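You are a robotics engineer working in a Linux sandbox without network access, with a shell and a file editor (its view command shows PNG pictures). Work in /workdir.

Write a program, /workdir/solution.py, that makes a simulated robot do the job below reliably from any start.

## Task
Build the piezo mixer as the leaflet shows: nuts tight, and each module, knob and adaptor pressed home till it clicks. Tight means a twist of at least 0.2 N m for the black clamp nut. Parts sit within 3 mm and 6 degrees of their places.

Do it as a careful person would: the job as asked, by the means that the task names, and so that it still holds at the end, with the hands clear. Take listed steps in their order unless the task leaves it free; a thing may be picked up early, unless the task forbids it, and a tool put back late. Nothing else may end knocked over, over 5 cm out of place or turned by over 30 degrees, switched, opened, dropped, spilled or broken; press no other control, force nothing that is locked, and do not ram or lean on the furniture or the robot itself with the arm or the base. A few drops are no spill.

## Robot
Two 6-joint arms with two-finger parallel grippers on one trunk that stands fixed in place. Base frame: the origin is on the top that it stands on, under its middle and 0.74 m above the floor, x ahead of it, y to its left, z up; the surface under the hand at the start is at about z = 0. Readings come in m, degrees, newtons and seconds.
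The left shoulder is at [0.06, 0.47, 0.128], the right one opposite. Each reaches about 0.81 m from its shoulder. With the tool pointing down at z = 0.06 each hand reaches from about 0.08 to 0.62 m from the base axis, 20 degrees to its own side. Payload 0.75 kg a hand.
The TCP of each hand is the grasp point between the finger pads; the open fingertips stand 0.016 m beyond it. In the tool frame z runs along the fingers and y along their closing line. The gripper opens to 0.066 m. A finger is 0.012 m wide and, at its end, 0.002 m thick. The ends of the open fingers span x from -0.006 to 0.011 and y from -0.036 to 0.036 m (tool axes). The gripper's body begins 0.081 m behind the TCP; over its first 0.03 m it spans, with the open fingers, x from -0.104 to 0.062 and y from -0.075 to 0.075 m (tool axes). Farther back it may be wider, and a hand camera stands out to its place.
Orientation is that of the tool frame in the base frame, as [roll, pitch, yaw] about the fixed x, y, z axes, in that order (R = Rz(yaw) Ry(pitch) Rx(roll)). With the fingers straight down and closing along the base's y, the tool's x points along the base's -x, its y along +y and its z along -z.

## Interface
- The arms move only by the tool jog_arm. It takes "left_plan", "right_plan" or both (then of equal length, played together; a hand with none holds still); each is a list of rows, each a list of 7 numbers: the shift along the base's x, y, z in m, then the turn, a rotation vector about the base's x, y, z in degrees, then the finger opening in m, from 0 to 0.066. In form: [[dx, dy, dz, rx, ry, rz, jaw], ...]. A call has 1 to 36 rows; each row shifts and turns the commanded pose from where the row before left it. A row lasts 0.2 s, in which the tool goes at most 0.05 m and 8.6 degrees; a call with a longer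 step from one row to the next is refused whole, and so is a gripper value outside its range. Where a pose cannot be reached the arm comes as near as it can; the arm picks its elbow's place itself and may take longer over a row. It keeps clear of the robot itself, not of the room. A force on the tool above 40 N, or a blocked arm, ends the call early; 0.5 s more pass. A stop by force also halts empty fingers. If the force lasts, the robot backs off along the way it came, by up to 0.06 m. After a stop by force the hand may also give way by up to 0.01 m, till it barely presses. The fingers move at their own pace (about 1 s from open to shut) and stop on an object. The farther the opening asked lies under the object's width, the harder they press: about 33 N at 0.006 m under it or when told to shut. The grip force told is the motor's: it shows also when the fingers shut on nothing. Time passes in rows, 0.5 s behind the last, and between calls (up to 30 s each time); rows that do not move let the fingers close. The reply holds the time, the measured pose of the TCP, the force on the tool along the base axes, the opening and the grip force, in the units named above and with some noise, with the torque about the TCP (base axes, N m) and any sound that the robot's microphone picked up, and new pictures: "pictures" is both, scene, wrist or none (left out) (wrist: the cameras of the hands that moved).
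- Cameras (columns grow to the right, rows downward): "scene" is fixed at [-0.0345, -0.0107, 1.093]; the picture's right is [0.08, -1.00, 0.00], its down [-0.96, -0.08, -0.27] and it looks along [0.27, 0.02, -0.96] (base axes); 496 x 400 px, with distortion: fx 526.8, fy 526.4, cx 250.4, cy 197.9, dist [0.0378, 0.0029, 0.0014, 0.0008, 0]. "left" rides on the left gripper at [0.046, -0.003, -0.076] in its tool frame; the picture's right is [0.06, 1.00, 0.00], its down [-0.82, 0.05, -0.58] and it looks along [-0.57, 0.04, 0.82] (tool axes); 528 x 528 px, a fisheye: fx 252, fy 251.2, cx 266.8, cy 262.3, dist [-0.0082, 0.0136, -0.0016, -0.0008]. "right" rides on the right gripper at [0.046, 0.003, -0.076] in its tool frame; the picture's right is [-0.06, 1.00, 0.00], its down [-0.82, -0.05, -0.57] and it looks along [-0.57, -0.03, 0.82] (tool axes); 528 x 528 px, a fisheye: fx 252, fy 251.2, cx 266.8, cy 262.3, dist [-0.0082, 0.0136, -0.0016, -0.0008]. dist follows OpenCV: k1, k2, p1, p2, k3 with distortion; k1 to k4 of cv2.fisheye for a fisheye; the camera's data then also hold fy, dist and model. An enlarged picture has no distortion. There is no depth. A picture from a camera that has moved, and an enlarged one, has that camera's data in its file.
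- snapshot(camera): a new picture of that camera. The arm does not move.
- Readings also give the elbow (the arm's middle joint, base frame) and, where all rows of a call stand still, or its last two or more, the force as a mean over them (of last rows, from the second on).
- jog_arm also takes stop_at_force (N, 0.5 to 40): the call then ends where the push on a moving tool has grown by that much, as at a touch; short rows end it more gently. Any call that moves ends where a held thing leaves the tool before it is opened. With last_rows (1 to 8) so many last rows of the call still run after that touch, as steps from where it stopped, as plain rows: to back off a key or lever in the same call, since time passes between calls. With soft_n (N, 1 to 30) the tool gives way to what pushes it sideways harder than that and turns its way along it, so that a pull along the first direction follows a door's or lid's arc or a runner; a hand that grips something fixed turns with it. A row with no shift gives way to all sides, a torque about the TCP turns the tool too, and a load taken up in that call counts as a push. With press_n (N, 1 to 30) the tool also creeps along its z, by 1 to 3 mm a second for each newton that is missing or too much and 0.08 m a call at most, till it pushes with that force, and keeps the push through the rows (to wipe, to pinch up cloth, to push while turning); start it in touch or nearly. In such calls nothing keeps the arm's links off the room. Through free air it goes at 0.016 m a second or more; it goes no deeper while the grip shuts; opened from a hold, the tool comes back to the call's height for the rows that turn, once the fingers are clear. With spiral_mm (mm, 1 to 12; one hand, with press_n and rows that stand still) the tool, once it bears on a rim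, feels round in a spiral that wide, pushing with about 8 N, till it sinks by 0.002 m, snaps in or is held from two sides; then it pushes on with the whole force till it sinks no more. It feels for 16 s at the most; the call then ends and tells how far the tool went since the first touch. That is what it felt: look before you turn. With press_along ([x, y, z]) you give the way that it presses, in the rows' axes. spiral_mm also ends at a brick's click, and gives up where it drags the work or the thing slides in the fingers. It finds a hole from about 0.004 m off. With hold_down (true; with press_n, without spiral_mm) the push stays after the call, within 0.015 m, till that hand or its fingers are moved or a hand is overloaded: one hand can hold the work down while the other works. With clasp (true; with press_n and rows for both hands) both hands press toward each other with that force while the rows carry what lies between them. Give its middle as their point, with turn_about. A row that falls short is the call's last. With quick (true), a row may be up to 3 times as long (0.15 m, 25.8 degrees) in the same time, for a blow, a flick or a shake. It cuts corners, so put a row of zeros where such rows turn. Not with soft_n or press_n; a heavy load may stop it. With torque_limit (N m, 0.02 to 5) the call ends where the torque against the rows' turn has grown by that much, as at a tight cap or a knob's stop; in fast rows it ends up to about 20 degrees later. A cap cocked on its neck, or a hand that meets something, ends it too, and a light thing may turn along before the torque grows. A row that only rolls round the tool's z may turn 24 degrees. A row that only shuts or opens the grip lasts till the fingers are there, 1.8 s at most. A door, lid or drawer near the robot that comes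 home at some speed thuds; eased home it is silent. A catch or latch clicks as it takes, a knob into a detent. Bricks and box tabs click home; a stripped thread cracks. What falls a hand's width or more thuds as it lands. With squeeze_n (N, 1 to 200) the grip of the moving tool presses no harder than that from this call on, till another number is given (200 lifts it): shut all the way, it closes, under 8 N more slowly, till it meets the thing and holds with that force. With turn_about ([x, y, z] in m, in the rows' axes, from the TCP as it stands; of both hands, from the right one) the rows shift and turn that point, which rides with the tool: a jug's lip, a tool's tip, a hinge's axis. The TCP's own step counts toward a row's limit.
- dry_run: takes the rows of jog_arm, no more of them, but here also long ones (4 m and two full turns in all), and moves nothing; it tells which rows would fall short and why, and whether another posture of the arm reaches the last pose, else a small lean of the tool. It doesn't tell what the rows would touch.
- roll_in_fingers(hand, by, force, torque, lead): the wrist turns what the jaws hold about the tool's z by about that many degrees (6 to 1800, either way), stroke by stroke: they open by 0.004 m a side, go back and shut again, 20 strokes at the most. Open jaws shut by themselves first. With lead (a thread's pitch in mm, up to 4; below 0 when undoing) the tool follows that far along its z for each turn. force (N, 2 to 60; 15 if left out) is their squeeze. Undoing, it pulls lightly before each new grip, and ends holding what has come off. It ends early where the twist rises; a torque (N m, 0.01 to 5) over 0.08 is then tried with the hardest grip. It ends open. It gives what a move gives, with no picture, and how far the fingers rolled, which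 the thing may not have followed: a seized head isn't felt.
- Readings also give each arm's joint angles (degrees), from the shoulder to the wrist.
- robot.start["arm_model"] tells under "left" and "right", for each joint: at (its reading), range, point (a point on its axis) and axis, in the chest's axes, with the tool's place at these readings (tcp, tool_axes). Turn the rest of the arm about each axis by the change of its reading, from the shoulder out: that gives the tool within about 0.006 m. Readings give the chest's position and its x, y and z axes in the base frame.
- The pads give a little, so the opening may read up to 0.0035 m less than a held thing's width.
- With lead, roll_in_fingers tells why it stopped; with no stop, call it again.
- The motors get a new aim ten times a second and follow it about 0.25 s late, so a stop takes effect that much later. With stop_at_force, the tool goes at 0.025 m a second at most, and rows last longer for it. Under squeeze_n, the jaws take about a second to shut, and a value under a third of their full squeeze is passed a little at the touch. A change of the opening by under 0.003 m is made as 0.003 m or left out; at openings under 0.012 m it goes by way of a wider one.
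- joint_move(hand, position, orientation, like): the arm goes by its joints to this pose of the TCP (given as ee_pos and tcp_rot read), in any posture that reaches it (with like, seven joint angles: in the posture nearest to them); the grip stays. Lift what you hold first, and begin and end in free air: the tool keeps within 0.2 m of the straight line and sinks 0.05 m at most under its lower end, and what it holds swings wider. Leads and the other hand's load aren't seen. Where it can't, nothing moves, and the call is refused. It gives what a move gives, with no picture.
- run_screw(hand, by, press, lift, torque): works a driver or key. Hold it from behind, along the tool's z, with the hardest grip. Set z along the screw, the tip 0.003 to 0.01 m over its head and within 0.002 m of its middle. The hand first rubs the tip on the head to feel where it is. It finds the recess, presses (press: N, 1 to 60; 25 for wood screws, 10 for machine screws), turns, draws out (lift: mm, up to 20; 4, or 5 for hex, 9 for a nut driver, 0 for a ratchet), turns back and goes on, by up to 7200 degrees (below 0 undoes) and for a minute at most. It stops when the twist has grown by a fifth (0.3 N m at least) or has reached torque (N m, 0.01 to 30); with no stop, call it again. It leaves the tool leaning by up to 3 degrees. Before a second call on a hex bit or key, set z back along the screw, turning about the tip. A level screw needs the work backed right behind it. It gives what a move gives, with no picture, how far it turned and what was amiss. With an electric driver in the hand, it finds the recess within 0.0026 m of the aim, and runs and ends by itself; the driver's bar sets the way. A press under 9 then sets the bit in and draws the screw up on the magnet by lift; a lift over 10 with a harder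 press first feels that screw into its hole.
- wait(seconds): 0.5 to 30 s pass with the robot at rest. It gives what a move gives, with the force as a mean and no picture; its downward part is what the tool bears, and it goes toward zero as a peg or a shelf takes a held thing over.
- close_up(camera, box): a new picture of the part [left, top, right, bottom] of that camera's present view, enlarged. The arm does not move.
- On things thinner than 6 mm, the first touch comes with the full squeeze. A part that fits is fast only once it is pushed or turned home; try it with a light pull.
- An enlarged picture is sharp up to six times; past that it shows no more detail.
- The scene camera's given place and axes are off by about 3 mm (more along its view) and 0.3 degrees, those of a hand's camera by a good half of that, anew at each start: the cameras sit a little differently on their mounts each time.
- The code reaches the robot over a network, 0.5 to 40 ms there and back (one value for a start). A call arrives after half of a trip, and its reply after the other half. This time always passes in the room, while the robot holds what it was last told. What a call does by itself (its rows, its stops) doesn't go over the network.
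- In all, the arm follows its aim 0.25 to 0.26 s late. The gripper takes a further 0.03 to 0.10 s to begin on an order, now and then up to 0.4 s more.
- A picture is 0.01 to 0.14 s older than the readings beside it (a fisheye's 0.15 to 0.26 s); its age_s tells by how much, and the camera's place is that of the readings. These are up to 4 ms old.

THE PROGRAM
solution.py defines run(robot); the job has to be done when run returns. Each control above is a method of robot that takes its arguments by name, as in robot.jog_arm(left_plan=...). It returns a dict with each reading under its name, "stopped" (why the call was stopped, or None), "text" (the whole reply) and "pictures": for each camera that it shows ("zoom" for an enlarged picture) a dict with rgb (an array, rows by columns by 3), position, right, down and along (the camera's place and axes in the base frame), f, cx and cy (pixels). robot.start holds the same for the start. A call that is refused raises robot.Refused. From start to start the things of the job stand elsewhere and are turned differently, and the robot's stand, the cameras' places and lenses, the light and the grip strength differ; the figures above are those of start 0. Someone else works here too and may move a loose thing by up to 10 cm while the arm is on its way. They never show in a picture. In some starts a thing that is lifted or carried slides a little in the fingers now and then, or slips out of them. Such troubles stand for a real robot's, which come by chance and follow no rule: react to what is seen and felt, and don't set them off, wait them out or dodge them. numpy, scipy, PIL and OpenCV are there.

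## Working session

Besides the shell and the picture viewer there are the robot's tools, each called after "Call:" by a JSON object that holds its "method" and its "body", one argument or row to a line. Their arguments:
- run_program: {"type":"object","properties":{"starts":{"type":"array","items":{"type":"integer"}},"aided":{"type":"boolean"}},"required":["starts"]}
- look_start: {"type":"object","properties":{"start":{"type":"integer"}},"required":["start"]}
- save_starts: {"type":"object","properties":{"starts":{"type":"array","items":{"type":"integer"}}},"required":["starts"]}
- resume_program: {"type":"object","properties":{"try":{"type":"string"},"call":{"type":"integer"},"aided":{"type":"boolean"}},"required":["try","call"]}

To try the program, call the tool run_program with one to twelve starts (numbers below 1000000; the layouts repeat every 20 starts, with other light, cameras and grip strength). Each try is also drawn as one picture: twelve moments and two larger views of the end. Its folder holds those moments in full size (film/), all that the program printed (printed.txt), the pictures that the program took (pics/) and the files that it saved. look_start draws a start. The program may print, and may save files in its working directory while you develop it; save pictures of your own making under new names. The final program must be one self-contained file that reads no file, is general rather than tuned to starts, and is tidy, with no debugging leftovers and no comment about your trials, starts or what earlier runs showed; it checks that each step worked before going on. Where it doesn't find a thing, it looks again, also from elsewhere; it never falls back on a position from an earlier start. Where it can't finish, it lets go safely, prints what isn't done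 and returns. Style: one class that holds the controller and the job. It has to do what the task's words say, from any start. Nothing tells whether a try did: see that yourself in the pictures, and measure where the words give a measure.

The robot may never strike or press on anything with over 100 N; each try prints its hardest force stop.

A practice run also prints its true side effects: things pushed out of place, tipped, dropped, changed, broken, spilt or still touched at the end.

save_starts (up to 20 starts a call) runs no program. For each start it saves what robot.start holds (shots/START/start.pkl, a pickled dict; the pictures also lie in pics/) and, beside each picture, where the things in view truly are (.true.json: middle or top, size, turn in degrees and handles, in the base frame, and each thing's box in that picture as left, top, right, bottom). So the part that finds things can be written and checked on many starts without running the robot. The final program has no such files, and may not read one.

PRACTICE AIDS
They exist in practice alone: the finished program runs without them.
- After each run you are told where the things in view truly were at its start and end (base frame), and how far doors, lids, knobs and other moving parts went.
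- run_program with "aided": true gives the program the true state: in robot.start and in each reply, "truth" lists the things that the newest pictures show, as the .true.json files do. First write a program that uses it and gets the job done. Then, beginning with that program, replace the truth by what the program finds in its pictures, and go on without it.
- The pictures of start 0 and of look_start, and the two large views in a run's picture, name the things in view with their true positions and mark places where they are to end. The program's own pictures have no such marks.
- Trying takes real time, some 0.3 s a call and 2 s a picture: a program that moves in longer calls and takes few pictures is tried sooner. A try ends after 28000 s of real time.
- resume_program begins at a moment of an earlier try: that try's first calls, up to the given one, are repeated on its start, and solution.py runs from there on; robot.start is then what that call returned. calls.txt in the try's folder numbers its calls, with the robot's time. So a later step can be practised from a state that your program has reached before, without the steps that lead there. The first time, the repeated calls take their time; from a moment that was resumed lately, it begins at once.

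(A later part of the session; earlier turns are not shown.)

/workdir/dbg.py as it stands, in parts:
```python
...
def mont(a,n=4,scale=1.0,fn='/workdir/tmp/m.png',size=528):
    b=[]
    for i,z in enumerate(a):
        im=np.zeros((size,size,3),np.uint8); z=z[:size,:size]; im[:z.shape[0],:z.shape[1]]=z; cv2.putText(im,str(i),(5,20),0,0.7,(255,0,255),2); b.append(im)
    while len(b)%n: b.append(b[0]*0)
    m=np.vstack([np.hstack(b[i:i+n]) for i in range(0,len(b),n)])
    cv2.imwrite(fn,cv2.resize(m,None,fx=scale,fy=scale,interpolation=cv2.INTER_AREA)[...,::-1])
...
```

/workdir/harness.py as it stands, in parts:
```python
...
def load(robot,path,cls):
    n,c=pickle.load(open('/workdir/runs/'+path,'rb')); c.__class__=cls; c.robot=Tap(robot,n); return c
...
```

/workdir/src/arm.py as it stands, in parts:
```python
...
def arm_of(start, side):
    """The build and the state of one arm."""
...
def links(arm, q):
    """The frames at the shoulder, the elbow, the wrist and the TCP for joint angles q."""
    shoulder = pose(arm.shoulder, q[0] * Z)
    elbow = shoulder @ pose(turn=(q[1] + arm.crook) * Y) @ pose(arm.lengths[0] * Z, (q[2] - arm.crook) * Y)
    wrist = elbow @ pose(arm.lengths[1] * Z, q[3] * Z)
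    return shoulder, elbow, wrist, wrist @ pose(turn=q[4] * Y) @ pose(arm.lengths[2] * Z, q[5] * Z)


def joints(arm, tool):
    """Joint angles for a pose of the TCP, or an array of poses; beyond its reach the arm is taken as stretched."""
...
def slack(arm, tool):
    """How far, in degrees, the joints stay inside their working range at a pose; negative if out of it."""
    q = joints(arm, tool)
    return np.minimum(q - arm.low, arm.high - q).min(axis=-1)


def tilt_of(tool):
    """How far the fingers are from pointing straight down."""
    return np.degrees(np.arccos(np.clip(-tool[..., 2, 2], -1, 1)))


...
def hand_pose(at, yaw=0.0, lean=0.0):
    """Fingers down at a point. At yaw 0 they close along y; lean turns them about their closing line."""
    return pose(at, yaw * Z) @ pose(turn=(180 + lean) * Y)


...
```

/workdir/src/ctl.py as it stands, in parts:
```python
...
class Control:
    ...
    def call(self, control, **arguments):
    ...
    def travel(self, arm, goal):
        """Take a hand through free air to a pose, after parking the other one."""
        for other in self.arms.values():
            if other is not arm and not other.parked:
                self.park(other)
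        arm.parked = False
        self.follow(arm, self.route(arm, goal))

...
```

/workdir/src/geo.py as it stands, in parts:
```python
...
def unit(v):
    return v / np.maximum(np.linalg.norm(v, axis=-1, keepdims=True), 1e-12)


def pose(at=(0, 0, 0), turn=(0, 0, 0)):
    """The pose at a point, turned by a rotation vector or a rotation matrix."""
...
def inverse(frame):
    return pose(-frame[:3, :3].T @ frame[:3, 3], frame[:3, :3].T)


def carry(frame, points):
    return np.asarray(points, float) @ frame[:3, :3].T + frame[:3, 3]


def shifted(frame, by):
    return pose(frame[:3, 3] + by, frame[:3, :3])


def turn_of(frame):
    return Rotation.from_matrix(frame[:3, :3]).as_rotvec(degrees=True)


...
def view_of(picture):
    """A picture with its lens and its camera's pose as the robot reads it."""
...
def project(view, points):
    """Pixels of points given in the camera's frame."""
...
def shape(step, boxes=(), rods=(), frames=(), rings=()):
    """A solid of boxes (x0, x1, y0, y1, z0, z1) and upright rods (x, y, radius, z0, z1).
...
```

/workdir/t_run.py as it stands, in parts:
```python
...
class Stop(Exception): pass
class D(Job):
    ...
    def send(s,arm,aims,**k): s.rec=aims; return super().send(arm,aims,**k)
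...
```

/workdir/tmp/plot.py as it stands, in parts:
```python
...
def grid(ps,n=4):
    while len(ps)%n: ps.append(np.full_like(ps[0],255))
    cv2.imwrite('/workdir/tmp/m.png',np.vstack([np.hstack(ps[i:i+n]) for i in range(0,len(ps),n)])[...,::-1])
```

View /workdir/tmp/m.png

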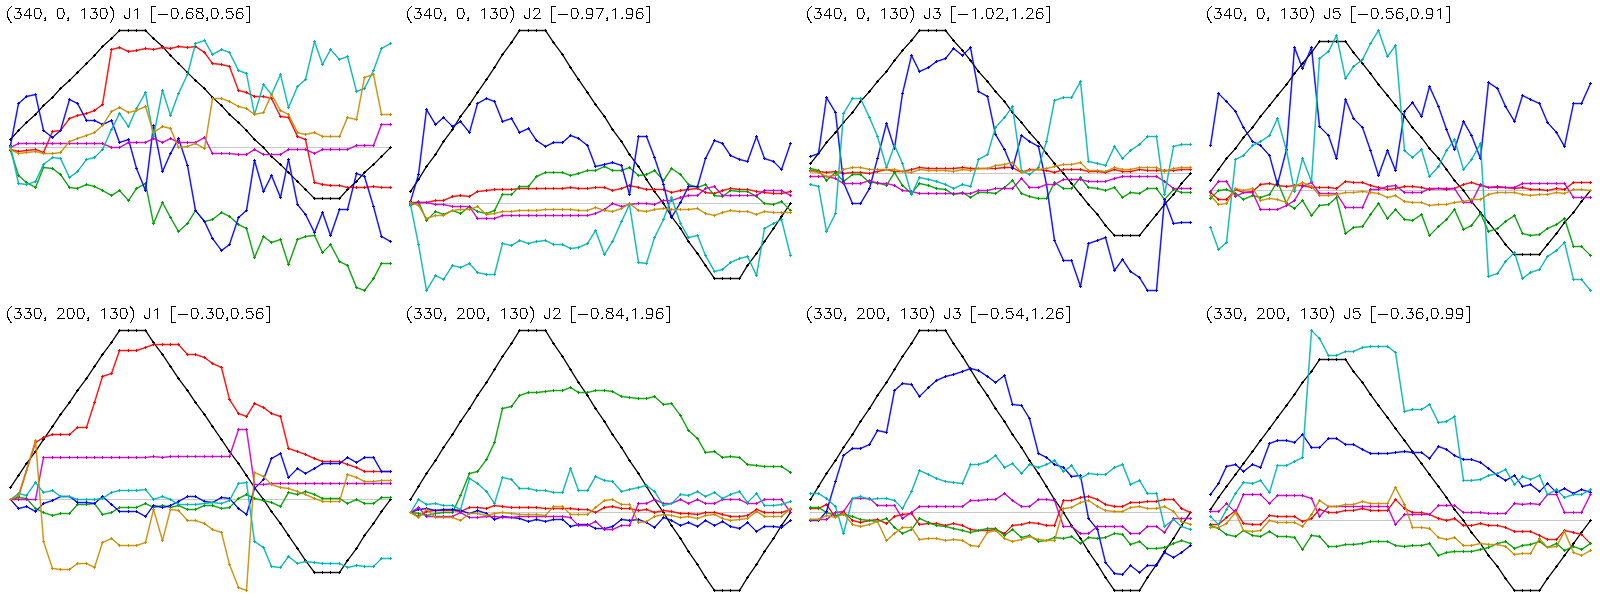

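```bash
cd /workdir; cat > t_push.py <<'EOF'
from t_run import *
class P(D):
    def deliver(s,arm):
        for centre,yaw in (((340,0,130),-50),((330,200,130),-20),((200,250,120),30)):
            base=hand_pose(centre,yaw); s.travel(arm,base); c=joints(arm,arm.aim)
            for name,back,ramp,tail in (('a',[.7,-3.5,1.4,.8,1.2,.8],(1,1,.66,.33,0,0),0),('step',[.7,-3.5,1.4,.8,1.2,.8],(1,1,1,0,0),0),('big',[1.2,-4.5,2.2,1.4,2,1.4],(1,1,.75,.5,.25,0,0),0),('centre',[.7,-3.5,1.4,.8,1.2,.8],(1,1,.66,.33,0,0),1)):
                out=[]; back=np.array(back)
                for i in range(8):
                    r=s.send(arm,[links(arm,c+k*back)[3] for k in ramp]+[links(arm,c+FRICTION*np.sign(back))[3]]*tail); out.append(np.r_[(arm.pose-base)[:3,3],turn_of(arm.pose@inverse(base))])
                out=np.array(out); print(centre,name,'mean',out.mean(0),'std',out.std(0))
            print([s.call('wait',seconds=0.5)['left_tcp_rot'] for _ in range(5)],[s.call('wait',seconds=0.5)['left_ee_pos'] for _ in range(5)],[s.call('wait',seconds=0.5)['left_joint angles'] for _ in range(3)])
            for _ in range(3): p=s.call('close_up',camera='left',box=[200,200,300,300])['pictures']['zoom']; print(list(p['position']),list(p['along']))
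        raise Stop()
EOF
python -c "import solution"
```

```text
(no output)
```

Call:
{"method": "resume_program", "body": {
  "try": "024_start4",
  "call": 334
}}

```text
start 4: the program ran to its end; ended at 1111 s after 149 calls; force stops 0; side effects: mx green is still touched; picture: runs/031_start4/film.png
truly, at the start (base frame, m): locking bar middle [0.448, -0.04, 0.021], turned -90.0 degrees; red module middle [0.427, 0.324, 0.016], turned 80.0 degrees; yellow module middle [0.37, -0.205, 0.032], turned -94.0 degrees; green module middle [0.37, 0.195, 0.032], turned -88.0 degrees; blue module middle [0.371, -0.27, 0.032], turned -90.0 degrees; white module middle [0.37, 0.13, 0.032], turned -86.0 degrees; red gain knob middle [0.255, 0.356, 0.009], turned 178.0 degrees; yellow gain knob middle [0.31, 0.324, 0.009], turned -54.0 degrees; green gain knob middle [0.192, -0.232, 0.018], turned -42.0 degrees; blue gain knob middle [0.221, 0.262, 0.018], turned 10.0 degrees; white master knob middle [0.335, -0.313, 0.018], turned 120.0 degrees; gold jack adaptor middle [0.199, 0.026, 0.041], turned -88.0 degrees; gold jack adaptor middle [0.199, -0.018, 0.041], turned -89.0 degrees; gold jack adaptor middle [0.199, -0.062, 0.041], turned -91.0 degrees; gold jack adaptor middle [0.199, -0.106, 0.041], turned -91.0 degrees; black clamp nut middle [0.427, -0.344, 0.016], turned 58.0 degrees
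truly, at the end (base frame, m): locking bar middle [0.448, -0.04, 0.021], turned -90.0 degrees; red module middle [0.427, 0.324, 0.016], turned 80.0 degrees; yellow module middle [0.346, -0.004, 0.042], turned -90.0 degrees; green module middle [0.196, 0.247, 0.103], turned 29.0 degrees; blue module middle [0.345, -0.076, 0.042], turned -90.0 degrees; white module middle [0.371, 0.13, 0.032], turned -86.0 degrees; red gain knob middle [0.255, 0.356, 0.009], turned 178.0 degrees; yellow gain knob middle [0.31, 0.324, 0.009], turned -54.0 degrees; green gain knob middle [0.192, -0.232, 0.018], turned -42.0 degrees; blue gain knob middle [0.221, 0.262, 0.018], turned 10.0 degrees; white master knob middle [0.335, -0.313, 0.018], turned 120.0 degrees; gold jack adaptor middle [0.199, 0.026, 0.041], turned -88.0 degrees; gold jack adaptor middle [0.199, -0.018, 0.041], turned -89.0 degrees; gold jack adaptor middle [0.199, -0.062, 0.041], turned -91.0 degrees; gold jack adaptor middle [0.199, -0.106, 0.041], turned -91.0 degrees; black clamp nut middle [0.427, -0.344, 0.016], turned 59.0 degrees
867.0
loaded /workdir/runs/024_start4/ck_334_866.9.pkl

end calls 483 cpu 1 left {'module': ['red', 'green', 'white'], 'locking bar': ['only'], 'clamp nut': ['left', 'right'], 'knob': ['red', 'yellow', 'green', 'blue', 'white'], 'adaptor': ['IN 1', 'IN 2', 'IN 3', 'IN 4']}
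```

```bash
cd /workdir; cat runs/031_start4/log.txt
```

```text
(340, 0, 130) a mean [ 0.88  1.42  6.19  1.08 -1.65 -0.55] std [0.32 0.59 0.76 0.21 0.08 0.13]
(340, 0, 130) step mean [ 1.57  1.8   4.36  1.11 -1.54 -0.62] std [0.71 0.78 1.08 0.1  0.08 0.08]
(340, 0, 130) big mean [ 0.7   2.44  4.78  1.32 -1.52 -0.54] std [0.61 0.87 0.54 0.09 0.07 0.15]
(340, 0, 130) centre mean [ 0.61  1.78  7.04  1.03 -1.67 -0.56] std [0.92 0.66 1.15 0.2  0.07 0.07]
[[173.5, 1.2, 130.9], [173.6, 1.2, 130.9], [173.6, 1.2, 130.9], [173.6, 1.2, 130.9], [173.6, 1.2, 130.9]] [[0.3388, 0.0, 0.1339], [0.3388, 0.0, 0.1338], [0.3388, 0.0, 0.1338], [0.3388, 0.0001, 0.1339], [0.3389, 0.0001, 0.1338]] [[61.7, 43.1, 0.0, 42.1, -6.5, 95.2, 12.1], [61.7, 43.1, 0.0, 42.1, -6.5, 95.2, 12.1], [61.7, 43.1, 0.0, 42.1, -6.5, 95.3, 12.0]]
[np.float64(0.2987), np.float64(0.029), np.float64(0.2073)] [np.float64(0.4808), np.float64(-0.3626), np.float64(-0.7984)]
[np.float64(0.2987), np.float64(0.029), np.float64(0.2073)] [np.float64(0.4808), np.float64(-0.3626), np.float64(-0.7984)]
[np.float64(0.2987), np.float64(0.029), np.float64(0.2073)] [np.float64(0.4808), np.float64(-0.3626), np.float64(-0.7984)]
(330, 200, 130) a mean [-2.2   3.6  16.62 -0.56 -1.69  0.04] std [0.28 0.36 0.48 0.08 0.09 0.04]
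(330, 200, 130) step mean [-1.72  4.59 16.45 -0.53 -1.59 -0.01] std [1.02 0.57 0.3  0.13 0.09 0.16]
(330, 200, 130) big mean [-2.19  3.96 16.27 -0.41 -1.52 -0.09] std [0.62 0.59 0.55 0.12 0.08 0.16]
(330, 200, 130) centre mean [-2.19  3.84 16.42 -0.45 -1.54  0.03] std [0.47 0.39 0.32 0.1  0.1  0.07]
[[176.0, 3.4, 159.7], [176.0, 3.4, 159.7], [176.0, 3.4, 159.7], [176.0, 3.4, 159.7], [176.0, 3.4, 159.8]] [[0.3314, 0.2054, 0.1453], [0.3314, 0.2054, 0.1453], [0.3314, 0.2054, 0.1453], [0.3314, 0.2054, 0.1453], [0.3314, 0.2054, 0.1453]] [[47.0, 4.8, 0.0, 100.2, -5.3, 73.8, 28.2], [47.0, 4.8, 0.0, 100.2, -5.3, 73.8, 28.2], [47.0, 4.8, 0.0, 100.2, -5.3, 73.8, 28.2]]
[np.float64(0.2806), np.float64(0.2152), np.float64(0.2176)] [np.float64(0.6147), np.float64(-0.13), np.float64(-0.7779)]
[np.float64(0.2806), np.float64(0.2152), np.float64(0.2176)] [np.float64(0.6147), np.float64(-0.13), np.float64(-0.778)]
[np.float64(0.2806), np.float64(0.2152), np.float64(0.2176)] [np.float64(0.6147), np.float64(-0.13), np.float64(-0.778)]
(200, 250, 120) a mean [-2.09  6.05  6.57  0.92 -1.13 -0.14] std [0.55 0.36 0.34 0.07 0.13 0.05]
(200, 250, 120) step mean [-1.92  6.    6.29  0.98 -1.19 -0.18] std [0.49 1.14 0.39 0.13 0.14 0.01]
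(200, 250, 120) big mean [-1.74  6.18  7.81  1.03 -1.16 -0.2 ] std [0.41 0.68 0.78 0.05 0.12 0.06]
(200, 250, 120) centre mean [-1.83  6.94  8.18  0.9  -1.24 -0.27] std [0.69 0.4  0.75 0.12 0.11 0.13]
[[179.7, 5.7, -150.9], [179.8, 5.7, -150.9], [179.8, 5.7, -150.9], [179.8, 5.7, -150.9], [179.8, 5.7, -150.9]] [[0.2041, 0.2585, 0.1283], [0.2041, 0.2584, 0.1284], [0.2042, 0.2584, 0.1284], [0.2042, 0.2584, 0.1285], [0.2042, 0.2584, 0.1285]] [[60.1, -15.9, 0.0, 126.5, -6.0, 69.6, 91.4], [60.1, -15.9, 0.0, 126.5, -6.0, 69.6, 91.4], [60.1, -15.9, 0.0, 126.5, -6.0, 69.6, 91.4]]
[np.float64(0.1584), np.float64(0.2293), np.float64(0.199)] [np.float64(0.552), np.float64(0.349), np.float64(-0.7573)]
[np.float64(0.1584), np.float64(0.2293), np.float64(0.199)] [np.float64(0.552), np.float64(0.349), np.float64(-0.7573)]
[np.float64(0.1584), np.float64(0.2293), np.float64(0.199)] [np.float64(0.552), np.float64(0.349), np.float64(-0.7573)]
```

```bash
cd /workdir; cat > tmp/tr3.py <<'EOF'
import sys; sys.path.insert(0,'/workdir')
from t_run import *
def recs(f):
    out=[]
    with open(f,'rb') as h:
        while True:
            try: out.append(pickle.load(h))
            except EOFError: return out
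st=pickle.load(open('/workdir/shots/4/start.pkl','rb')); arms={s:arm_of(st,s) for s in('left','right')}
print(arms['left'].lengths,arms['left'].crook,arms['left'].shoulder)
R=[]
for f in sorted(glob.glob('/workdir/runs/02[3-4]*/track.pkl')):
    for r in recs(f): r['run']=f.split('/')[-2]; R.append(r)
print(len(R))
def feats(arm,q):
    sh,el,wr,to=links(arm,q); out=unit(sh[:3,0]*(1,1,0))
    rad=lambda F:(F[:3,3]-arm.shoulder)@out
    e,w,t=rad(el),rad(wr),rad(to)
    return e/300,(w-e)/300,(t-w)/300
rows=[]
for r in R:
    P=np.vstack([r['q0'],r['path']]); last=P[-1]-P[-2]; tot=P[-1]-P[max(0,len(P)-4)]
    rows.append((r['run'],r['side'],r['cmd'][-2]-r['r1'],last,tot,feats(arms[r['side']],r['r1']),r['held'],r['r1'],np.linalg.norm(r['F'])))
for j in range(6):
    S=[x for x in rows if abs(x[3][j])>0.25 and abs(x[4][j])>1.2 and x[3][j]*x[4][j]>0]
    y=np.array([x[2][j] for x in S]); d=np.sign([x[3][j] for x in S]); G=np.array([x[5] for x in S]); one=np.ones(len(S))
    for nm_,A in (('c',np.column_stack([one,d])),('g',np.column_stack([one,G,d,d[:,None]*G]))):
        w=one.copy()
        for _ in range(5):
            b=np.linalg.lstsq(A*w[:,None],y*w,rcond=None)[0]; e=y-A@b; w=1/np.sqrt(1+(e/(2*np.median(abs(e))*1.5))**2)
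        print('J',j+1,len(S),nm_,b,'mad %.2f'%(1.48*np.median(abs(e))))
    keys=sorted({(x[0],x[1]) for x in S})
    print('     ',' '.join('%s%s %.2f/%.2f'%(k[0][-2:],k[1][0],*np.linalg.lstsq(np.column_stack([one,d])[m],e[m],rcond=None)[0]) for k in keys for m in [np.array([(x[0],x[1])==k for x in S])]))
EOF
python tmp/tr3.py
```

```text
[305.87 299.95 199.71] 11.232700922428268 [ 60.  470.1 128. ]
0
J 1 0 c [0. 0.] mad nan
J 1 0 g [0. 0. 0.] mad nan
      
J 2 0 c [0. 0.] mad nan
J 2 0 g [0. 0. 0.] mad nan
      
J 3 0 c [0. 0.] mad nan
J 3 0 g [0. 0. 0.] mad nan
      
J 4 0 c [0. 0.] mad nan
J 4 0 g [0. 0. 0.] mad nan
      
J 5 0 c [0. 0.] mad nan
J 5 0 g [0. 0. 0.] mad nan
      
J 6 0 c [0. 0.] mad nan
J 6 0 g [0. 0. 0.] mad nan
      
numpy/_core/fromnumeric.py:3860: RuntimeWarning: Mean of empty slice.
  return _methods._mean(a, axis=axis, dtype=dtype,
numpy/_core/_methods.py:144: RuntimeWarning: invalid value encountered in scalar divide
  ret = ret.dtype.type(ret / rcount)
```

```bash
cd /workdir; cat > t_push.py <<'EOF'
from t_run import *
class P(D):
    def run(s):
        rng=np.random.default_rng(int(os.getcwd().split('start')[-1])); rec=[]
        def go(arm,q,ramp=()):
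            a=joints(arm,arm.aim); n=1+int(np.ceil(np.abs(q-a)@STRIDE)); return [links(arm,p)[3] for p in np.linspace(a,q,n+1)[1:]]
        for arm in s.arms.values(): s.send(arm,go(arm,joints(arm,hand_pose(arm.shoulder + (220, -60 * arm.sign, 110), -15 * arm.sign))))
        for arm in s.arms.values():
            for i in range(90):
                while True:
                    r,a=rng.uniform(230,600),np.radians(rng.uniform(-75,0)*arm.sign)
                    at=arm.shoulder*(1,1,0)+(r*np.cos(a),r*np.sin(a),rng.uniform(135,190))
                    T=pose(turn=rng.normal(size=3)*(14,14,0))@hand_pose((0,0,0),rng.uniform(-150,150)); T=shifted(T,at)
                    if slack(arm,T)>3 and at[0]<480 and np.hypot(*at[:2])>260 and tilt_of(T)<35 and at[1]*arm.sign>-80: break
                q=joints(arm,T); d=rng.choice([-1,1],6); back=-d*np.array([.9,4,1.7,1,1.4,1])
                r=s.send(arm,go(arm,q+back)+[links(arm,q+k*back)[3] for k in (1,.8,.6,.4,.2,0,0)])
                rec.append(dict(side=arm.side,q=q,d=d,r=joints(arm,arm.read),real=r[arm.side+'_joint angles'],read=arm.read))
            s.send(arm,go(arm,joints(arm,hand_pose(arm.shoulder + (220, -60 * arm.sign, 110), -15 * arm.sign))))
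        pickle.dump(rec,open('rec.pkl','wb'))
EOF
python -c "import solution"
```

```text
(no output)
```

Call:
{"method": "run_program", "body": {
  "starts": [4,13,14,18],
  "aided": true
}}

```text
start 4: the program ran to its end; ended at 1997 s after 347 calls; force stops 0; side effects: none; picture: runs/032_start4/film.png
truly, at the start (base frame, m): locking bar middle [0.448, -0.04, 0.021], turned -90.0 degrees; red module middle [0.427, 0.324, 0.016], turned 80.0 degrees; yellow module middle [0.37, -0.205, 0.032], turned -94.0 degrees; green module middle [0.37, 0.195, 0.032], turned -88.0 degrees; blue module middle [0.371, -0.27, 0.032], turned -90.0 degrees; white module middle [0.37, 0.13, 0.032], turned -86.0 degrees; red gain knob middle [0.255, 0.356, 0.009], turned 178.0 degrees; yellow gain knob middle [0.31, 0.324, 0.009], turned -54.0 degrees; green gain knob middle [0.192, -0.232, 0.018], turned -42.0 degrees; blue gain knob middle [0.221, 0.262, 0.018], turned 10.0 degrees; white master knob middle [0.335, -0.313, 0.018], turned 120.0 degrees; gold jack adaptor middle [0.199, 0.026, 0.041], turned -88.0 degrees; gold jack adaptor middle [0.199, -0.018, 0.041], turned -89.0 degrees; gold jack adaptor middle [0.199, -0.062, 0.041], turned -91.0 degrees; gold jack adaptor middle [0.199, -0.106, 0.041], turned -91.0 degrees; black clamp nut middle [0.427, -0.344, 0.016], turned 58.0 degrees
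truly, at the end (base frame, m): locking bar middle [0.448, -0.04, 0.021], turned -90.0 degrees; red module middle [0.427, 0.324, 0.016], turned 80.0 degrees; yellow module middle [0.37, -0.205, 0.032], turned -94.0 degrees; green module middle [0.37, 0.195, 0.032], turned -88.0 degrees; blue module middle [0.371, -0.27, 0.032], turned -90.0 degrees; white module middle [0.37, 0.13, 0.032], turned -86.0 degrees; red gain knob middle [0.255, 0.356, 0.009], turned 178.0 degrees; yellow gain knob middle [0.31, 0.324, 0.009], turned -54.0 degrees; green gain knob middle [0.192, -0.232, 0.018], turned -42.0 degrees; blue gain knob middle [0.221, 0.262, 0.018], turned 10.0 degrees; white master knob middle [0.335, -0.313, 0.018], turned 120.0 degrees; gold jack adaptor middle [0.199, 0.026, 0.041], turned -88.0 degrees; gold jack adaptor middle [0.199, -0.018, 0.041], turned -89.0 degrees; gold jack adaptor middle [0.199, -0.062, 0.041], turned -91.0 degrees; gold jack adaptor middle [0.199, -0.106, 0.041], turned -91.0 degrees; black clamp nut middle [0.427, -0.344, 0.016], turned 58.0 degrees

end calls 347 cpu 2 left {'module': ['red', 'yellow', 'green', 'blue', 'white'], 'locking bar': ['only'], 'clamp nut': ['left', 'right'], 'knob': ['red', 'yellow', 'green', 'blue', 'white'], 'adaptor': ['IN 1', 'IN 2', 'IN 3', 'IN 4']}

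start 13: the program ran to its end; ended at 1886 s after 331 calls; force stops 0; side effects: none; picture: runs/032_start13/film.png
truly, at the start (base frame, m): locking bar middle [0.448, -0.04, 0.021], turned -90.0 degrees; red module middle [0.374, 0.305, 0.023], turned 65.0 degrees; yellow module middle [0.414, -0.244, 0.025], turned -153.0 degrees; green module middle [0.465, 0.226, 0.025], turned 76.0 degrees; blue module middle [0.489, -0.363, 0.021], turned -29.0 degrees; white module middle [0.37, 0.13, 0.032], turned -86.0 degrees; red gain knob middle [0.181, 0.259, 0.018], turned -62.0 degrees; yellow gain knob middle [0.302, 0.235, 0.018], turned -125.0 degrees; green gain knob middle [0.298, -0.4, 0.009], turned -175.0 degrees; blue gain knob middle [0.295, 0.128, 0.018], turned -97.0 degrees; white master knob middle [0.211, -0.331, 0.018], turned 50.0 degrees; gold jack adaptor middle [0.199, 0.026, 0.041], turned -88.0 degrees; gold jack adaptor middle [0.199, -0.018, 0.041], turned -89.0 degrees; gold jack adaptor middle [0.199, -0.062, 0.041], turned -91.0 degrees; gold jack adaptor middle [0.199, -0.106, 0.041], turned -91.0 degrees; black clamp nut middle [0.368, -0.33, 0.016], turned -178.0 degrees
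truly, at the end (base frame, m): locking bar middle [0.448, -0.04, 0.021], turned -90.0 degrees; red module middle [0.374, 0.305, 0.023], turned 65.0 degrees; yellow module middle [0.414, -0.244, 0.025], turned -153.0 degrees; green module middle [0.465, 0.226, 0.025], turned 76.0 degrees; blue module middle [0.489, -0.363, 0.021], turned -29.0 degrees; white module middle [0.37, 0.13, 0.032], turned -86.0 degrees; red gain knob middle [0.181, 0.259, 0.018], turned -62.0 degrees; yellow gain knob middle [0.302, 0.235, 0.018], turned -125.0 degrees; green gain knob middle [0.298, -0.4, 0.009], turned -175.0 degrees; blue gain knob middle [0.295, 0.128, 0.018], turned -97.0 degrees; white master knob middle [0.211, -0.331, 0.018], turned 50.0 degrees; gold jack adaptor middle [0.199, 0.026, 0.041], turned -88.0 degrees; gold jack adaptor middle [0.199, -0.018, 0.041], turned -89.0 degrees; gold jack adaptor middle [0.199, -0.062, 0.041], turned -91.0 degrees; gold jack adaptor middle [0.199, -0.106, 0.041], turned -91.0 degrees; black clamp nut middle [0.368, -0.33, 0.016], turned -178.0 degrees

end calls 331 cpu 2 left {'module': ['red', 'yellow', 'green', 'blue', 'white'], 'locking bar': ['only'], 'clamp nut': ['left', 'right'], 'knob': ['red', 'yellow', 'green', 'blue', 'white'], 'adaptor': ['IN 1', 'IN 2', 'IN 3', 'IN 4']}

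start 14: the program ran to its end; ended at 1619 s after 280 calls; force stops 0; side effects: none; picture: runs/032_start14/film.png
truly, at the start (base frame, m): locking bar middle [0.448, 0.01, 0.021], turned -90.0 degrees; red module middle [0.372, 0.384, 0.021], turned 152.0 degrees; yellow module middle [0.37, -0.155, 0.032], turned -94.0 degrees; green module middle [0.37, 0.245, 0.032], turned -88.0 degrees; blue module middle [0.371, -0.22, 0.032], turned -90.0 degrees; white module middle [0.37, 0.18, 0.032], turned -86.0 degrees; red gain knob middle [0.133, 0.225, 0.009], turned 91.0 degrees; yellow gain knob middle [0.203, 0.307, 0.018], turned -100.0 degrees; green gain knob middle [0.288, -0.195, 0.018], turned -70.0 degrees; blue gain knob middle [0.241, 0.224, 0.018], turned -49.0 degrees; white master knob middle [0.202, -0.28, 0.018], turned -129.0 degrees; gold jack adaptor middle [0.199, 0.076, 0.041], turned -88.0 degrees; gold jack adaptor middle [0.199, 0.032, 0.041], turned -89.0 degrees; gold jack adaptor middle [0.199, -0.012, 0.041], turned -91.0 degrees; gold jack adaptor middle [0.199, -0.056, 0.041], turned -91.0 degrees; black clamp nut middle [0.414, -0.308, 0.016], turned 87.0 degrees
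truly, at the end (base frame, m): locking bar middle [0.448, 0.01, 0.021], turned -90.0 degrees; red module middle [0.372, 0.384, 0.021], turned 152.0 degrees; yellow module middle [0.37, -0.155, 0.032], turned -94.0 degrees; green module middle [0.37, 0.245, 0.032], turned -88.0 degrees; blue module middle [0.371, -0.22, 0.032], turned -90.0 degrees; white module middle [0.37, 0.18, 0.032], turned -86.0 degrees; red gain knob middle [0.133, 0.225, 0.009], turned 91.0 degrees; yellow gain knob middle [0.203, 0.307, 0.018], turned -100.0 degrees; green gain knob middle [0.288, -0.195, 0.018], turned -70.0 degrees; blue gain knob middle [0.241, 0.224, 0.018], turned -49.0 degrees; white master knob middle [0.202, -0.28, 0.018], turned -129.0 degrees; gold jack adaptor middle [0.199, 0.076, 0.041], turned -88.0 degrees; gold jack adaptor middle [0.199, 0.032, 0.041], turned -89.0 degrees; gold jack adaptor middle [0.199, -0.012, 0.041], turned -91.0 degrees; gold jack adaptor middle [0.199, -0.056, 0.041], turned -91.0 degrees; black clamp nut middle [0.414, -0.308, 0.016], turned 87.0 degrees
Traceback (most recent call last):
end calls 280 cpu 2 left {'module': ['red', 'yellow', 'green', 'blue', 'white'], 'locking bar': ['only'], 'clamp nut': ['left', 'right'], 'knob': ['red', 'yellow', 'green', 'blue', 'white'], 'adaptor': ['IN 1', 'IN 2', 'IN 3', 'IN 4']}

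start 18: the program ran to its end; ended at 1906 s after 334 calls; force stops 0; side effects: none; picture: runs/032_start18/film.png
truly, at the start (base frame, m): locking bar middle [0.448, -0.04, 0.021], turned -90.0 degrees; red module middle [0.438, 0.327, 0.018], turned 108.0 degrees; yellow module middle [0.383, -0.392, 0.023], turned -130.0 degrees; green module middle [0.362, 0.241, 0.025], turned 83.0 degrees; blue module middle [0.371, -0.27, 0.032], turned -90.0 degrees; white module middle [0.37, 0.13, 0.032], turned -86.0 degrees; red gain knob middle [0.142, 0.198, 0.009], turned -88.0 degrees; yellow gain knob middle [0.236, 0.234, 0.018], turned 152.0 degrees; green gain knob middle [0.255, -0.291, 0.018], turned 96.0 degrees; blue gain knob middle [0.193, 0.245, 0.018], turned -178.0 degrees; white master knob middle [0.277, -0.418, 0.009], turned -37.0 degrees; gold jack adaptor middle [0.199, 0.026, 0.041], turned -88.0 degrees; gold jack adaptor middle [0.199, -0.018, 0.041], turned -89.0 degrees; gold jack adaptor middle [0.199, -0.062, 0.041], turned -91.0 degrees; gold jack adaptor middle [0.199, -0.106, 0.041], turned -91.0 degrees; black clamp nut middle [0.471, -0.307, 0.016], turned -63.0 degrees
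truly, at the end (base frame, m): locking bar middle [0.448, -0.04, 0.021], turned -90.0 degrees; red module middle [0.438, 0.327, 0.018], turned 108.0 degrees; yellow module middle [0.383, -0.392, 0.023], turned -130.0 degrees; green module middle [0.362, 0.241, 0.025], turned 83.0 degrees; blue module middle [0.371, -0.27, 0.032], turned -90.0 degrees; white module middle [0.37, 0.13, 0.032], turned -86.0 degrees; red gain knob middle [0.142, 0.198, 0.009], turned -88.0 degrees; yellow gain knob middle [0.236, 0.234, 0.018], turned 152.0 degrees; green gain knob middle [0.255, -0.291, 0.018], turned 96.0 degrees; blue gain knob middle [0.193, 0.245, 0.018], turned -178.0 degrees; white master knob middle [0.277, -0.418, 0.009], turned -37.0 degrees; gold jack adaptor middle [0.199, 0.026, 0.041], turned -88.0 degrees; gold jack adaptor middle [0.199, -0.018, 0.041], turned -89.0 degrees; gold jack adaptor middle [0.199, -0.062, 0.041], turned -91.0 degrees; gold jack adaptor middle [0.199, -0.106, 0.041], turned -91.0 degrees; black clamp nut middle [0.471, -0.307, 0.016], turned -63.0 degrees

end calls 334 cpu 2 left {'module': ['red', 'yellow', 'green', 'blue', 'white'], 'locking bar': ['only'], 'clamp nut': ['left', 'right'], 'knob': ['red', 'yellow', 'green', 'blue', 'white'], 'adaptor': ['IN 1', 'IN 2', 'IN 3', 'IN 4']}
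```

```bash
cd /workdir; tail -3 runs/032_start14/log.txt | cut -c1-300; cat > tmp/tr3.py <<'EOF'
import sys; sys.path.insert(0,'/workdir')
from t_run import *
st=pickle.load(open('/workdir/shots/4/start.pkl','rb')); arms={s:arm_of(st,s) for s in('left','right')}
R=[]
for f in sorted(glob.glob('/workdir/runs/032*/rec.pkl')):
    for r in pickle.load(open(f,'rb')): r['run']=f.split('/')[-2]; R.append(r)
def feats(arm,q):
    sh,el,wr,to=links(arm,q); out=unit(sh[:3,0]*(1,1,0))
    rad=lambda F:(F[:3,3]-arm.shoulder)@out
    e,w,t=rad(el),rad(wr),rad(to)
    return e/300,(w-e)/300,(t-w)/200
def geo(arm,q):
    sh,el,wr,to=links(arm,q); ax=[Z,sh[:3,1],sh[:3,1],el[:3,2],wr[:3,1],to[:3,2]]
    pts=[sh,sh,el,wr,wr,to]
    def tq(j,p): return np.cross(p-pts[j][:3,3],-Z)@ax[j]/100
    return np.array([[tq(j,to[:3,3]),tq(j,to[:3,3]+100*to[:3,0])-tq(j,to[:3,3])] for j in range(6)])
G=np.array([feats(arms[x['side']],x['r']) for x in R]); H=np.array([geo(arms[x['side']],x['r']) for x in R]); one=np.ones(len(R))
import tmp.plot as pl; P=[]
for j in range(6):
    y=np.array([(x['q']-x['r'])[j] for x in R]); d=np.array([x['d'][j] for x in R])
    g=G if j<3 else H[:,j]
    for nm_,A in (('c',np.column_stack([one,d])),('g',np.column_stack([one,g,d,d[:,None]*(g if j<3 else abs(g))]))):
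        w=one.copy()
        for _ in range(5):
            b=np.linalg.lstsq(A*w[:,None],y*w,rcond=None)[0]; e=y-A@b; w=1/np.sqrt(1+(e/(2*np.median(abs(e))*1.5))**2)
        print('J',j+1,nm_,b,'mad %.2f sd %.2f'%(1.48*np.median(abs(e)),e.std()))
    keys=sorted({(x['run'],x['side']) for x in R})
    print('     ',' '.join('%s%s %.2f/%.2f'%(k[0][-2:],k[1][0],*np.linalg.lstsq(np.column_stack([one,d])[m],e[m],rcond=None)[0]) for k in keys for m in [np.array([(x['run'],x['side'])==k for x in R])]))
    xs=[G[:,0]+G[:,1],1.7*G[:,0]+G[:,1]+.4*G[:,2],G[:,1]+.4*G[:,2],H[:,3,0],H[:,4,0],H[:,5,1]][j]
    im=np.full((400,500,3),255,np.uint8)
    for a,b_,dd,x in zip(xs,y,d,R): cv2.circle(im,(int(10+480*(a-xs.min())/np.ptp(xs)),int(390-370*(b_-y.min())/np.ptp(y))),2,[(255,0,0),(0,0,255),(255,160,0),(0,180,180)][int(dd>0)+2*(x['side']=='left')],-1)
    cv2.putText(im,f'J{j+1} x[{xs.min():.1f},{xs.max():.1f}] y[{y.min():.1f},{y.max():.1f}]',(5,18),0,.5,(0,0,0)); P.append(im)
pl.grid(P,3)
EOF
python tmp/tr3.py
```

```text
  File "/workdir/src/ctl.py", line 76, in send
    raise Setback(f"the {arm.side} hand stopped: {trouble}")
ctl.Setback: the right hand stopped: stopped in row 27 (right hand): the arm was blocked (upper arm on something outside); the commanded pose is now the measured one
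J 1 c [0.17 0.12] mad 0.77 sd 0.71
J 1 g [-0.62 -0.01  0.8   0.05  4.18  0.38 -4.26  0.09] mad 0.77 sd 0.70
      13l -0.26/0.06 13r 0.28/-0.04 18l -0.44/0.05 18r -0.15/-0.05 t4l 0.24/0.03 t4r 0.37/0.03
J 2 c [-0.4   0.98] mad 0.84 sd 0.97
J 2 g [ 4.09 -1.44 -4.27 -0.25  2.01  0.58 -1.23 -0.18] mad 0.77 sd 0.80
      13l -0.04/0.01 13r 0.04/-0.08 18l 0.12/-0.01 18r 0.34/0.06 t4l -0.72/0.18 t4r 0.01/-0.09
J 3 c [0.76 0.43] mad 0.90 sd 1.26
J 3 g [-4.03 -0.15  4.96 -0.08  1.11 -0.04 -0.71 -0.26] mad 0.89 sd 1.27
      13l -0.23/0.07 13r 0.31/-0.06 18l -0.40/-0.03 18r -0.38/0.05 t4l 0.54/-0.39 t4r 0.43/0.17
J 4 c [-0.06  0.11] mad 1.35 sd 1.07
J 4 g [-0.01 -0.3  -1.07 -0.05  0.18  0.16] mad 0.82 sd 0.73
      13l 0.19/0.05 13r -0.13/-0.05 18l 0.29/0.07 18r -0.25/0.13 t4l 0.03/-0.10 t4r -0.19/-0.06
J 5 c [-1.36  0.18] mad 1.09 sd 1.12
J 5 g [-1.49 -0.19 -0.74  0.22  0.09 -0.09] mad 0.97 sd 1.00
      13l 0.27/0.07 13r -0.46/-0.07 18l 0.25/-0.01 18r 0.02/-0.20 t4l 0.10/-0.09 t4r -0.48/0.12
J 6 c [0.1  0.16] mad 0.92 sd 1.11
J 6 g [ 0.12 -0.    0.71  0.06  0.    0.43] mad 0.97 sd 1.09
      13l -0.27/-0.02 13r 0.22/-0.16 18l -0.55/0.05 18r -0.13/-0.10 t4l 0.52/0.08 t4r 0.31/0.09
```

View /workdir/tmp/m.png

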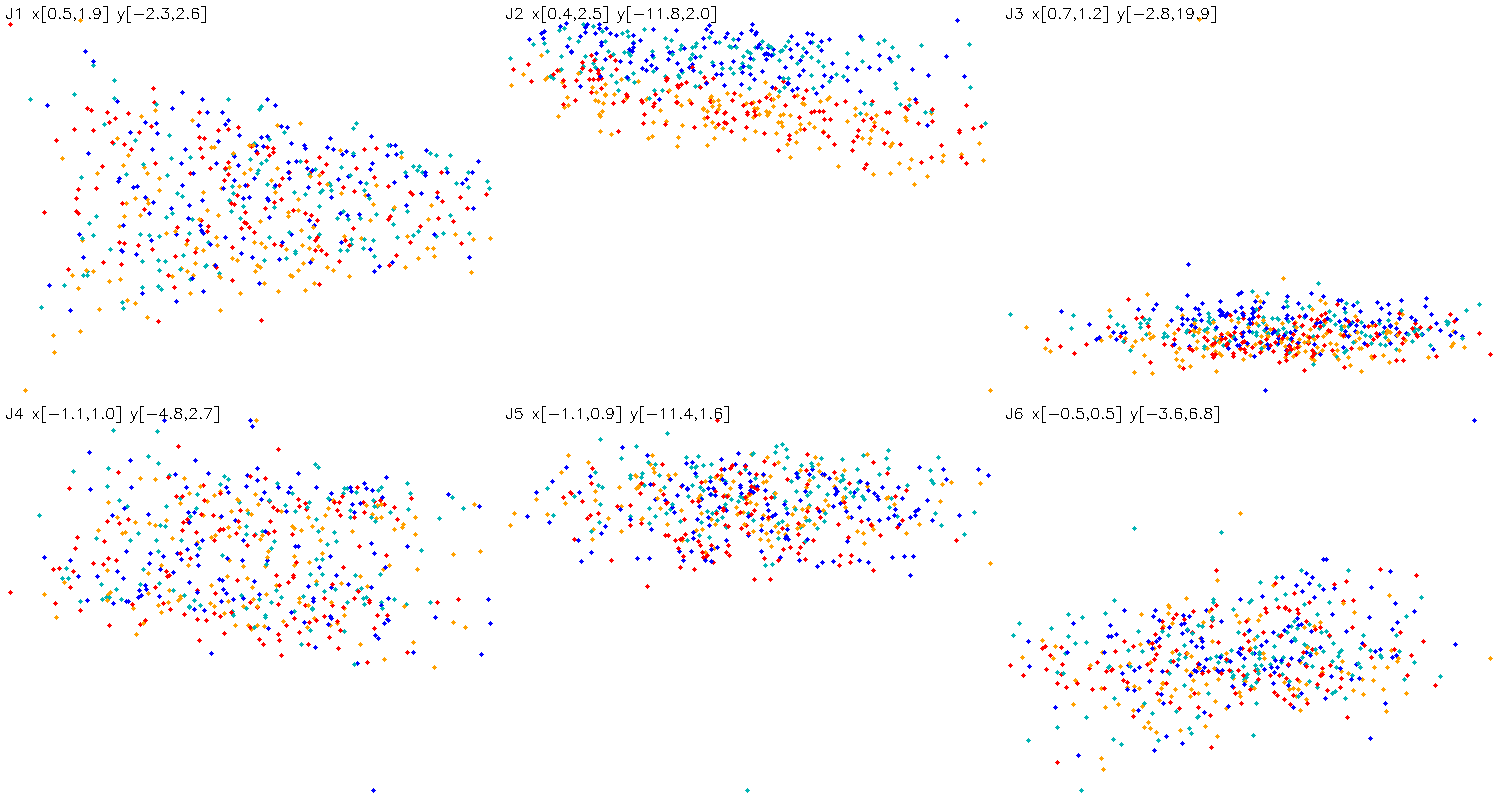

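View /workdir/runs/032_start14/film.png

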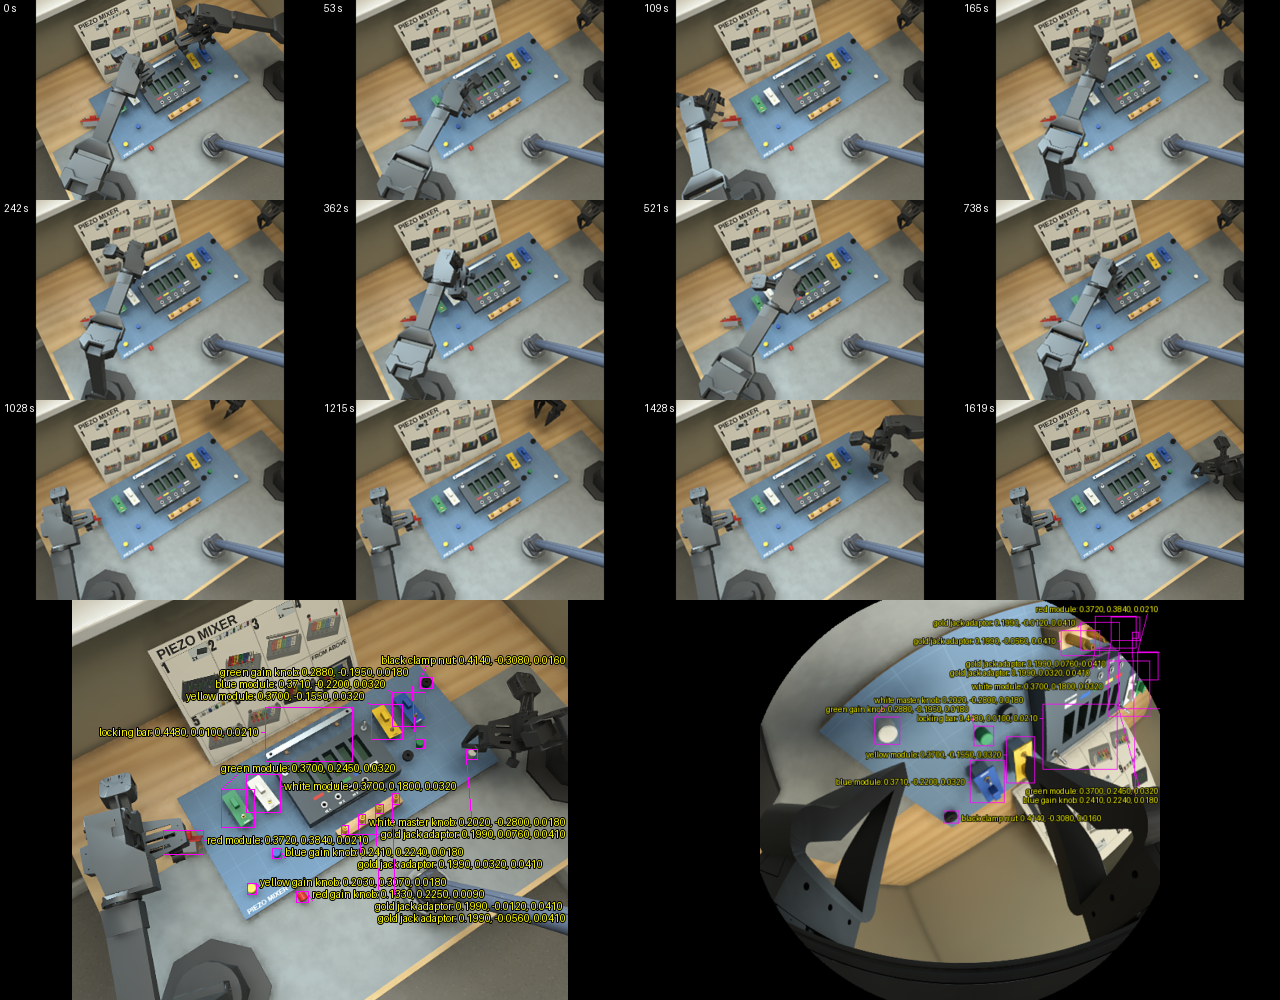

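```bash
cd /workdir; tail -4 runs/032_start14/calls.txt | cut -c1-600; grep -n "blocked" runs/032_start14/log.txt | cut -c1-500
```

```text
277 1599.8 s jog_arm
278 1605.8 s jog_arm
279 1613.5 s jog_arm
280 1619.3 s jog_arm
1:[280] jog_arm {} the right upper arm leant on something, up to 43 N | hardest press of base, trunk or arm so far: 43 N | stops so far: 1 | stopped in row 27 (right hand): the arm was blocked (upper arm on something outside); the commanded pose is now the measured one
13:ctl.Setback: the right hand stopped: stopped in row 27 (right hand): the arm was blocked (upper arm on something outside); the commanded pose is now the measured one
```

```bash
cd /workdir; cat > tmp/tr4.py <<'EOF'
import sys; sys.path.insert(0,'/workdir')
from t_run import *
for seed in (4,13,14,18):
    st=pickle.load(open(f'/workdir/shots/{seed}/start.pkl','rb')); arms={s:arm_of(st,s) for s in('left','right')}
    rng=np.random.default_rng(seed); n=2; L=[]
    for arm in arms.values():
        a0=joints(arm,hand_pose(arm.shoulder + (220, -60 * arm.sign, 110), -15 * arm.sign))
        for i in range(90):
            while True:
                r,a=rng.uniform(230,600),np.radians(rng.uniform(-75,0)*arm.sign)
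                at=arm.shoulder*(1,1,0)+(r*np.cos(a),r*np.sin(a),rng.uniform(135,190))
                T=pose(turn=rng.normal(size=3)*(14,14,0))@hand_pose((0,0,0),rng.uniform(-150,150)); T=shifted(T,at)
                if slack(arm,T)>3 and at[0]<480 and np.hypot(*at[:2])>260 and tilt_of(T)<35 and at[1]*arm.sign>-80: break
            q=joints(arm,T); d=rng.choice([-1,1],6); back=-d*np.array([.9,4,1.7,1,1.4,1])
            n+=int(np.ceil((1+int(np.ceil(np.abs(q+back-a0)@STRIDE))+7)/36)); a0=q
            if arm.side=='right': L.append((n,np.round(links(arm,q+back)[1][:3,3]),np.round(q+back)))
        n+=1
    print(seed,*sorted(L,key=lambda l:l[1][1])[:4],sep='\n  ')
    if seed==14: print([l for l in L if 276<l[0]<285])
print(st['arm_model']['right']['range'])
EOF
python tmp/tr4.py
```

```text
4
  (284, array([ -11., -574.,  407.]), array([ 56., -36., 134.,  19.,  62.,  94.]))
  (312, array([  25., -573.,  414.]), array([ 71., -32., 148., -26.,  44., -52.]))
  (308, array([  31., -527.,  427.]), array([ 63., -23., 125.,   8.,  70.,  92.]))
  (293, array([  28., -519.,  428.]), array([ 57., -22., 129.,  13.,  64., -86.]))
13
  (187, array([   2., -534.,  421.]), array([ 48., -28., 134., -11.,  64.,   2.]))
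  (321, array([  31., -524.,  427.]), array([ 62., -23., 133., -11.,  64., -14.]))
  (317, array([  24., -514.,  429.]), array([ 51., -22., 122., -11.,  68., -30.]))
  (191, array([ -42., -508.,  414.]), array([ 21., -32., 124.,   0.,  73.,  90.]))
14
  (277, array([  39., -561.,  420.]), array([ 77., -29., 143., -31.,  50., 114.]))
  (213, array([ -55., -546.,  401.]), array([ 33., -38., 135.,   9.,  45., 116.]))
  (288, array([   7., -533.,  423.]), array([ 50., -27., 122.,  -1.,  56., 122.]))
  (302, array([ -14., -528.,  419.]), array([ 38., -29., 135.,  30.,  69., -43.]))
[(277, array([  39., -561.,  420.]), array([ 77., -29., 143., -31.,  50., 114.])), (279, array([  36., -487.,  433.]), array([ 35., -17., 123.,   5.,  77., -45.])), (282, array([ 200., -231.,  259.]), array([  60.,   53.,   31.,   -1.,   92., -153.])), (284, array([ 178., -284.,  340.]), array([ 58.,  35.,  58.,  14.,  81., 122.]))]
18
  (186, array([  34., -586.,  410.]), array([ 77., -34., 131., -14.,  56., 113.]))
  (212, array([   9., -555.,  417.]), array([ 59., -30., 129., -13.,  70., 123.]))
  (213, array([  30., -551.,  422.]), array([ 70., -28., 131.,  -9.,  57.,  32.]))
  (234, array([  36., -521.,  429.]), array([ 65., -22., 123., -17.,  65.,  30.]))
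[[-175.0, 175.0], [-104.0, 70.0], [0.0, 0.0], [2.0, 178.0], [-175.0, 175.0], [-105.0, 126.0], [-175.0, 175.0]]
```

```bash
cd /workdir; cat > tmp/w1.py <<'EOF'
import sys; sys.path.insert(0,'/workdir')
from t_run import *
from dbg import mont
ims=[]
for seed in (14,18,0,7):
    st=pickle.load(open(f'/workdir/shots/{seed}/start.pkl','rb'))
    for cam in ('scene','right'):
        v=view_of(st['pictures'][cam]); im=v.rgb.copy(); im=cv2.resize(im,(528,int(528*im.shape[0]/im.shape[1]))); k=528/v.size[0]
        for y,c in ((-600,(255,0,0)),(-650,(0,255,0)),(-700,(0,0,255)),(-750,(255,0,255)),(600,(255,0,0)),(700,(0,0,255))):
            for p in project(v,carry(inverse(v.pose),[(x,y,0) for x in range(-100,700,20)])): cv2.circle(im,tuple(int(a*k) for a in np.clip(p,-999,999)),1,c,-1)
        ims.append(np.pad(im,((0,528-im.shape[0]),(0,0),(0,0))))
mont(ims,n=4,scale=0.75)
EOF
python tmp/w1.py
```

```text
(no output)
```

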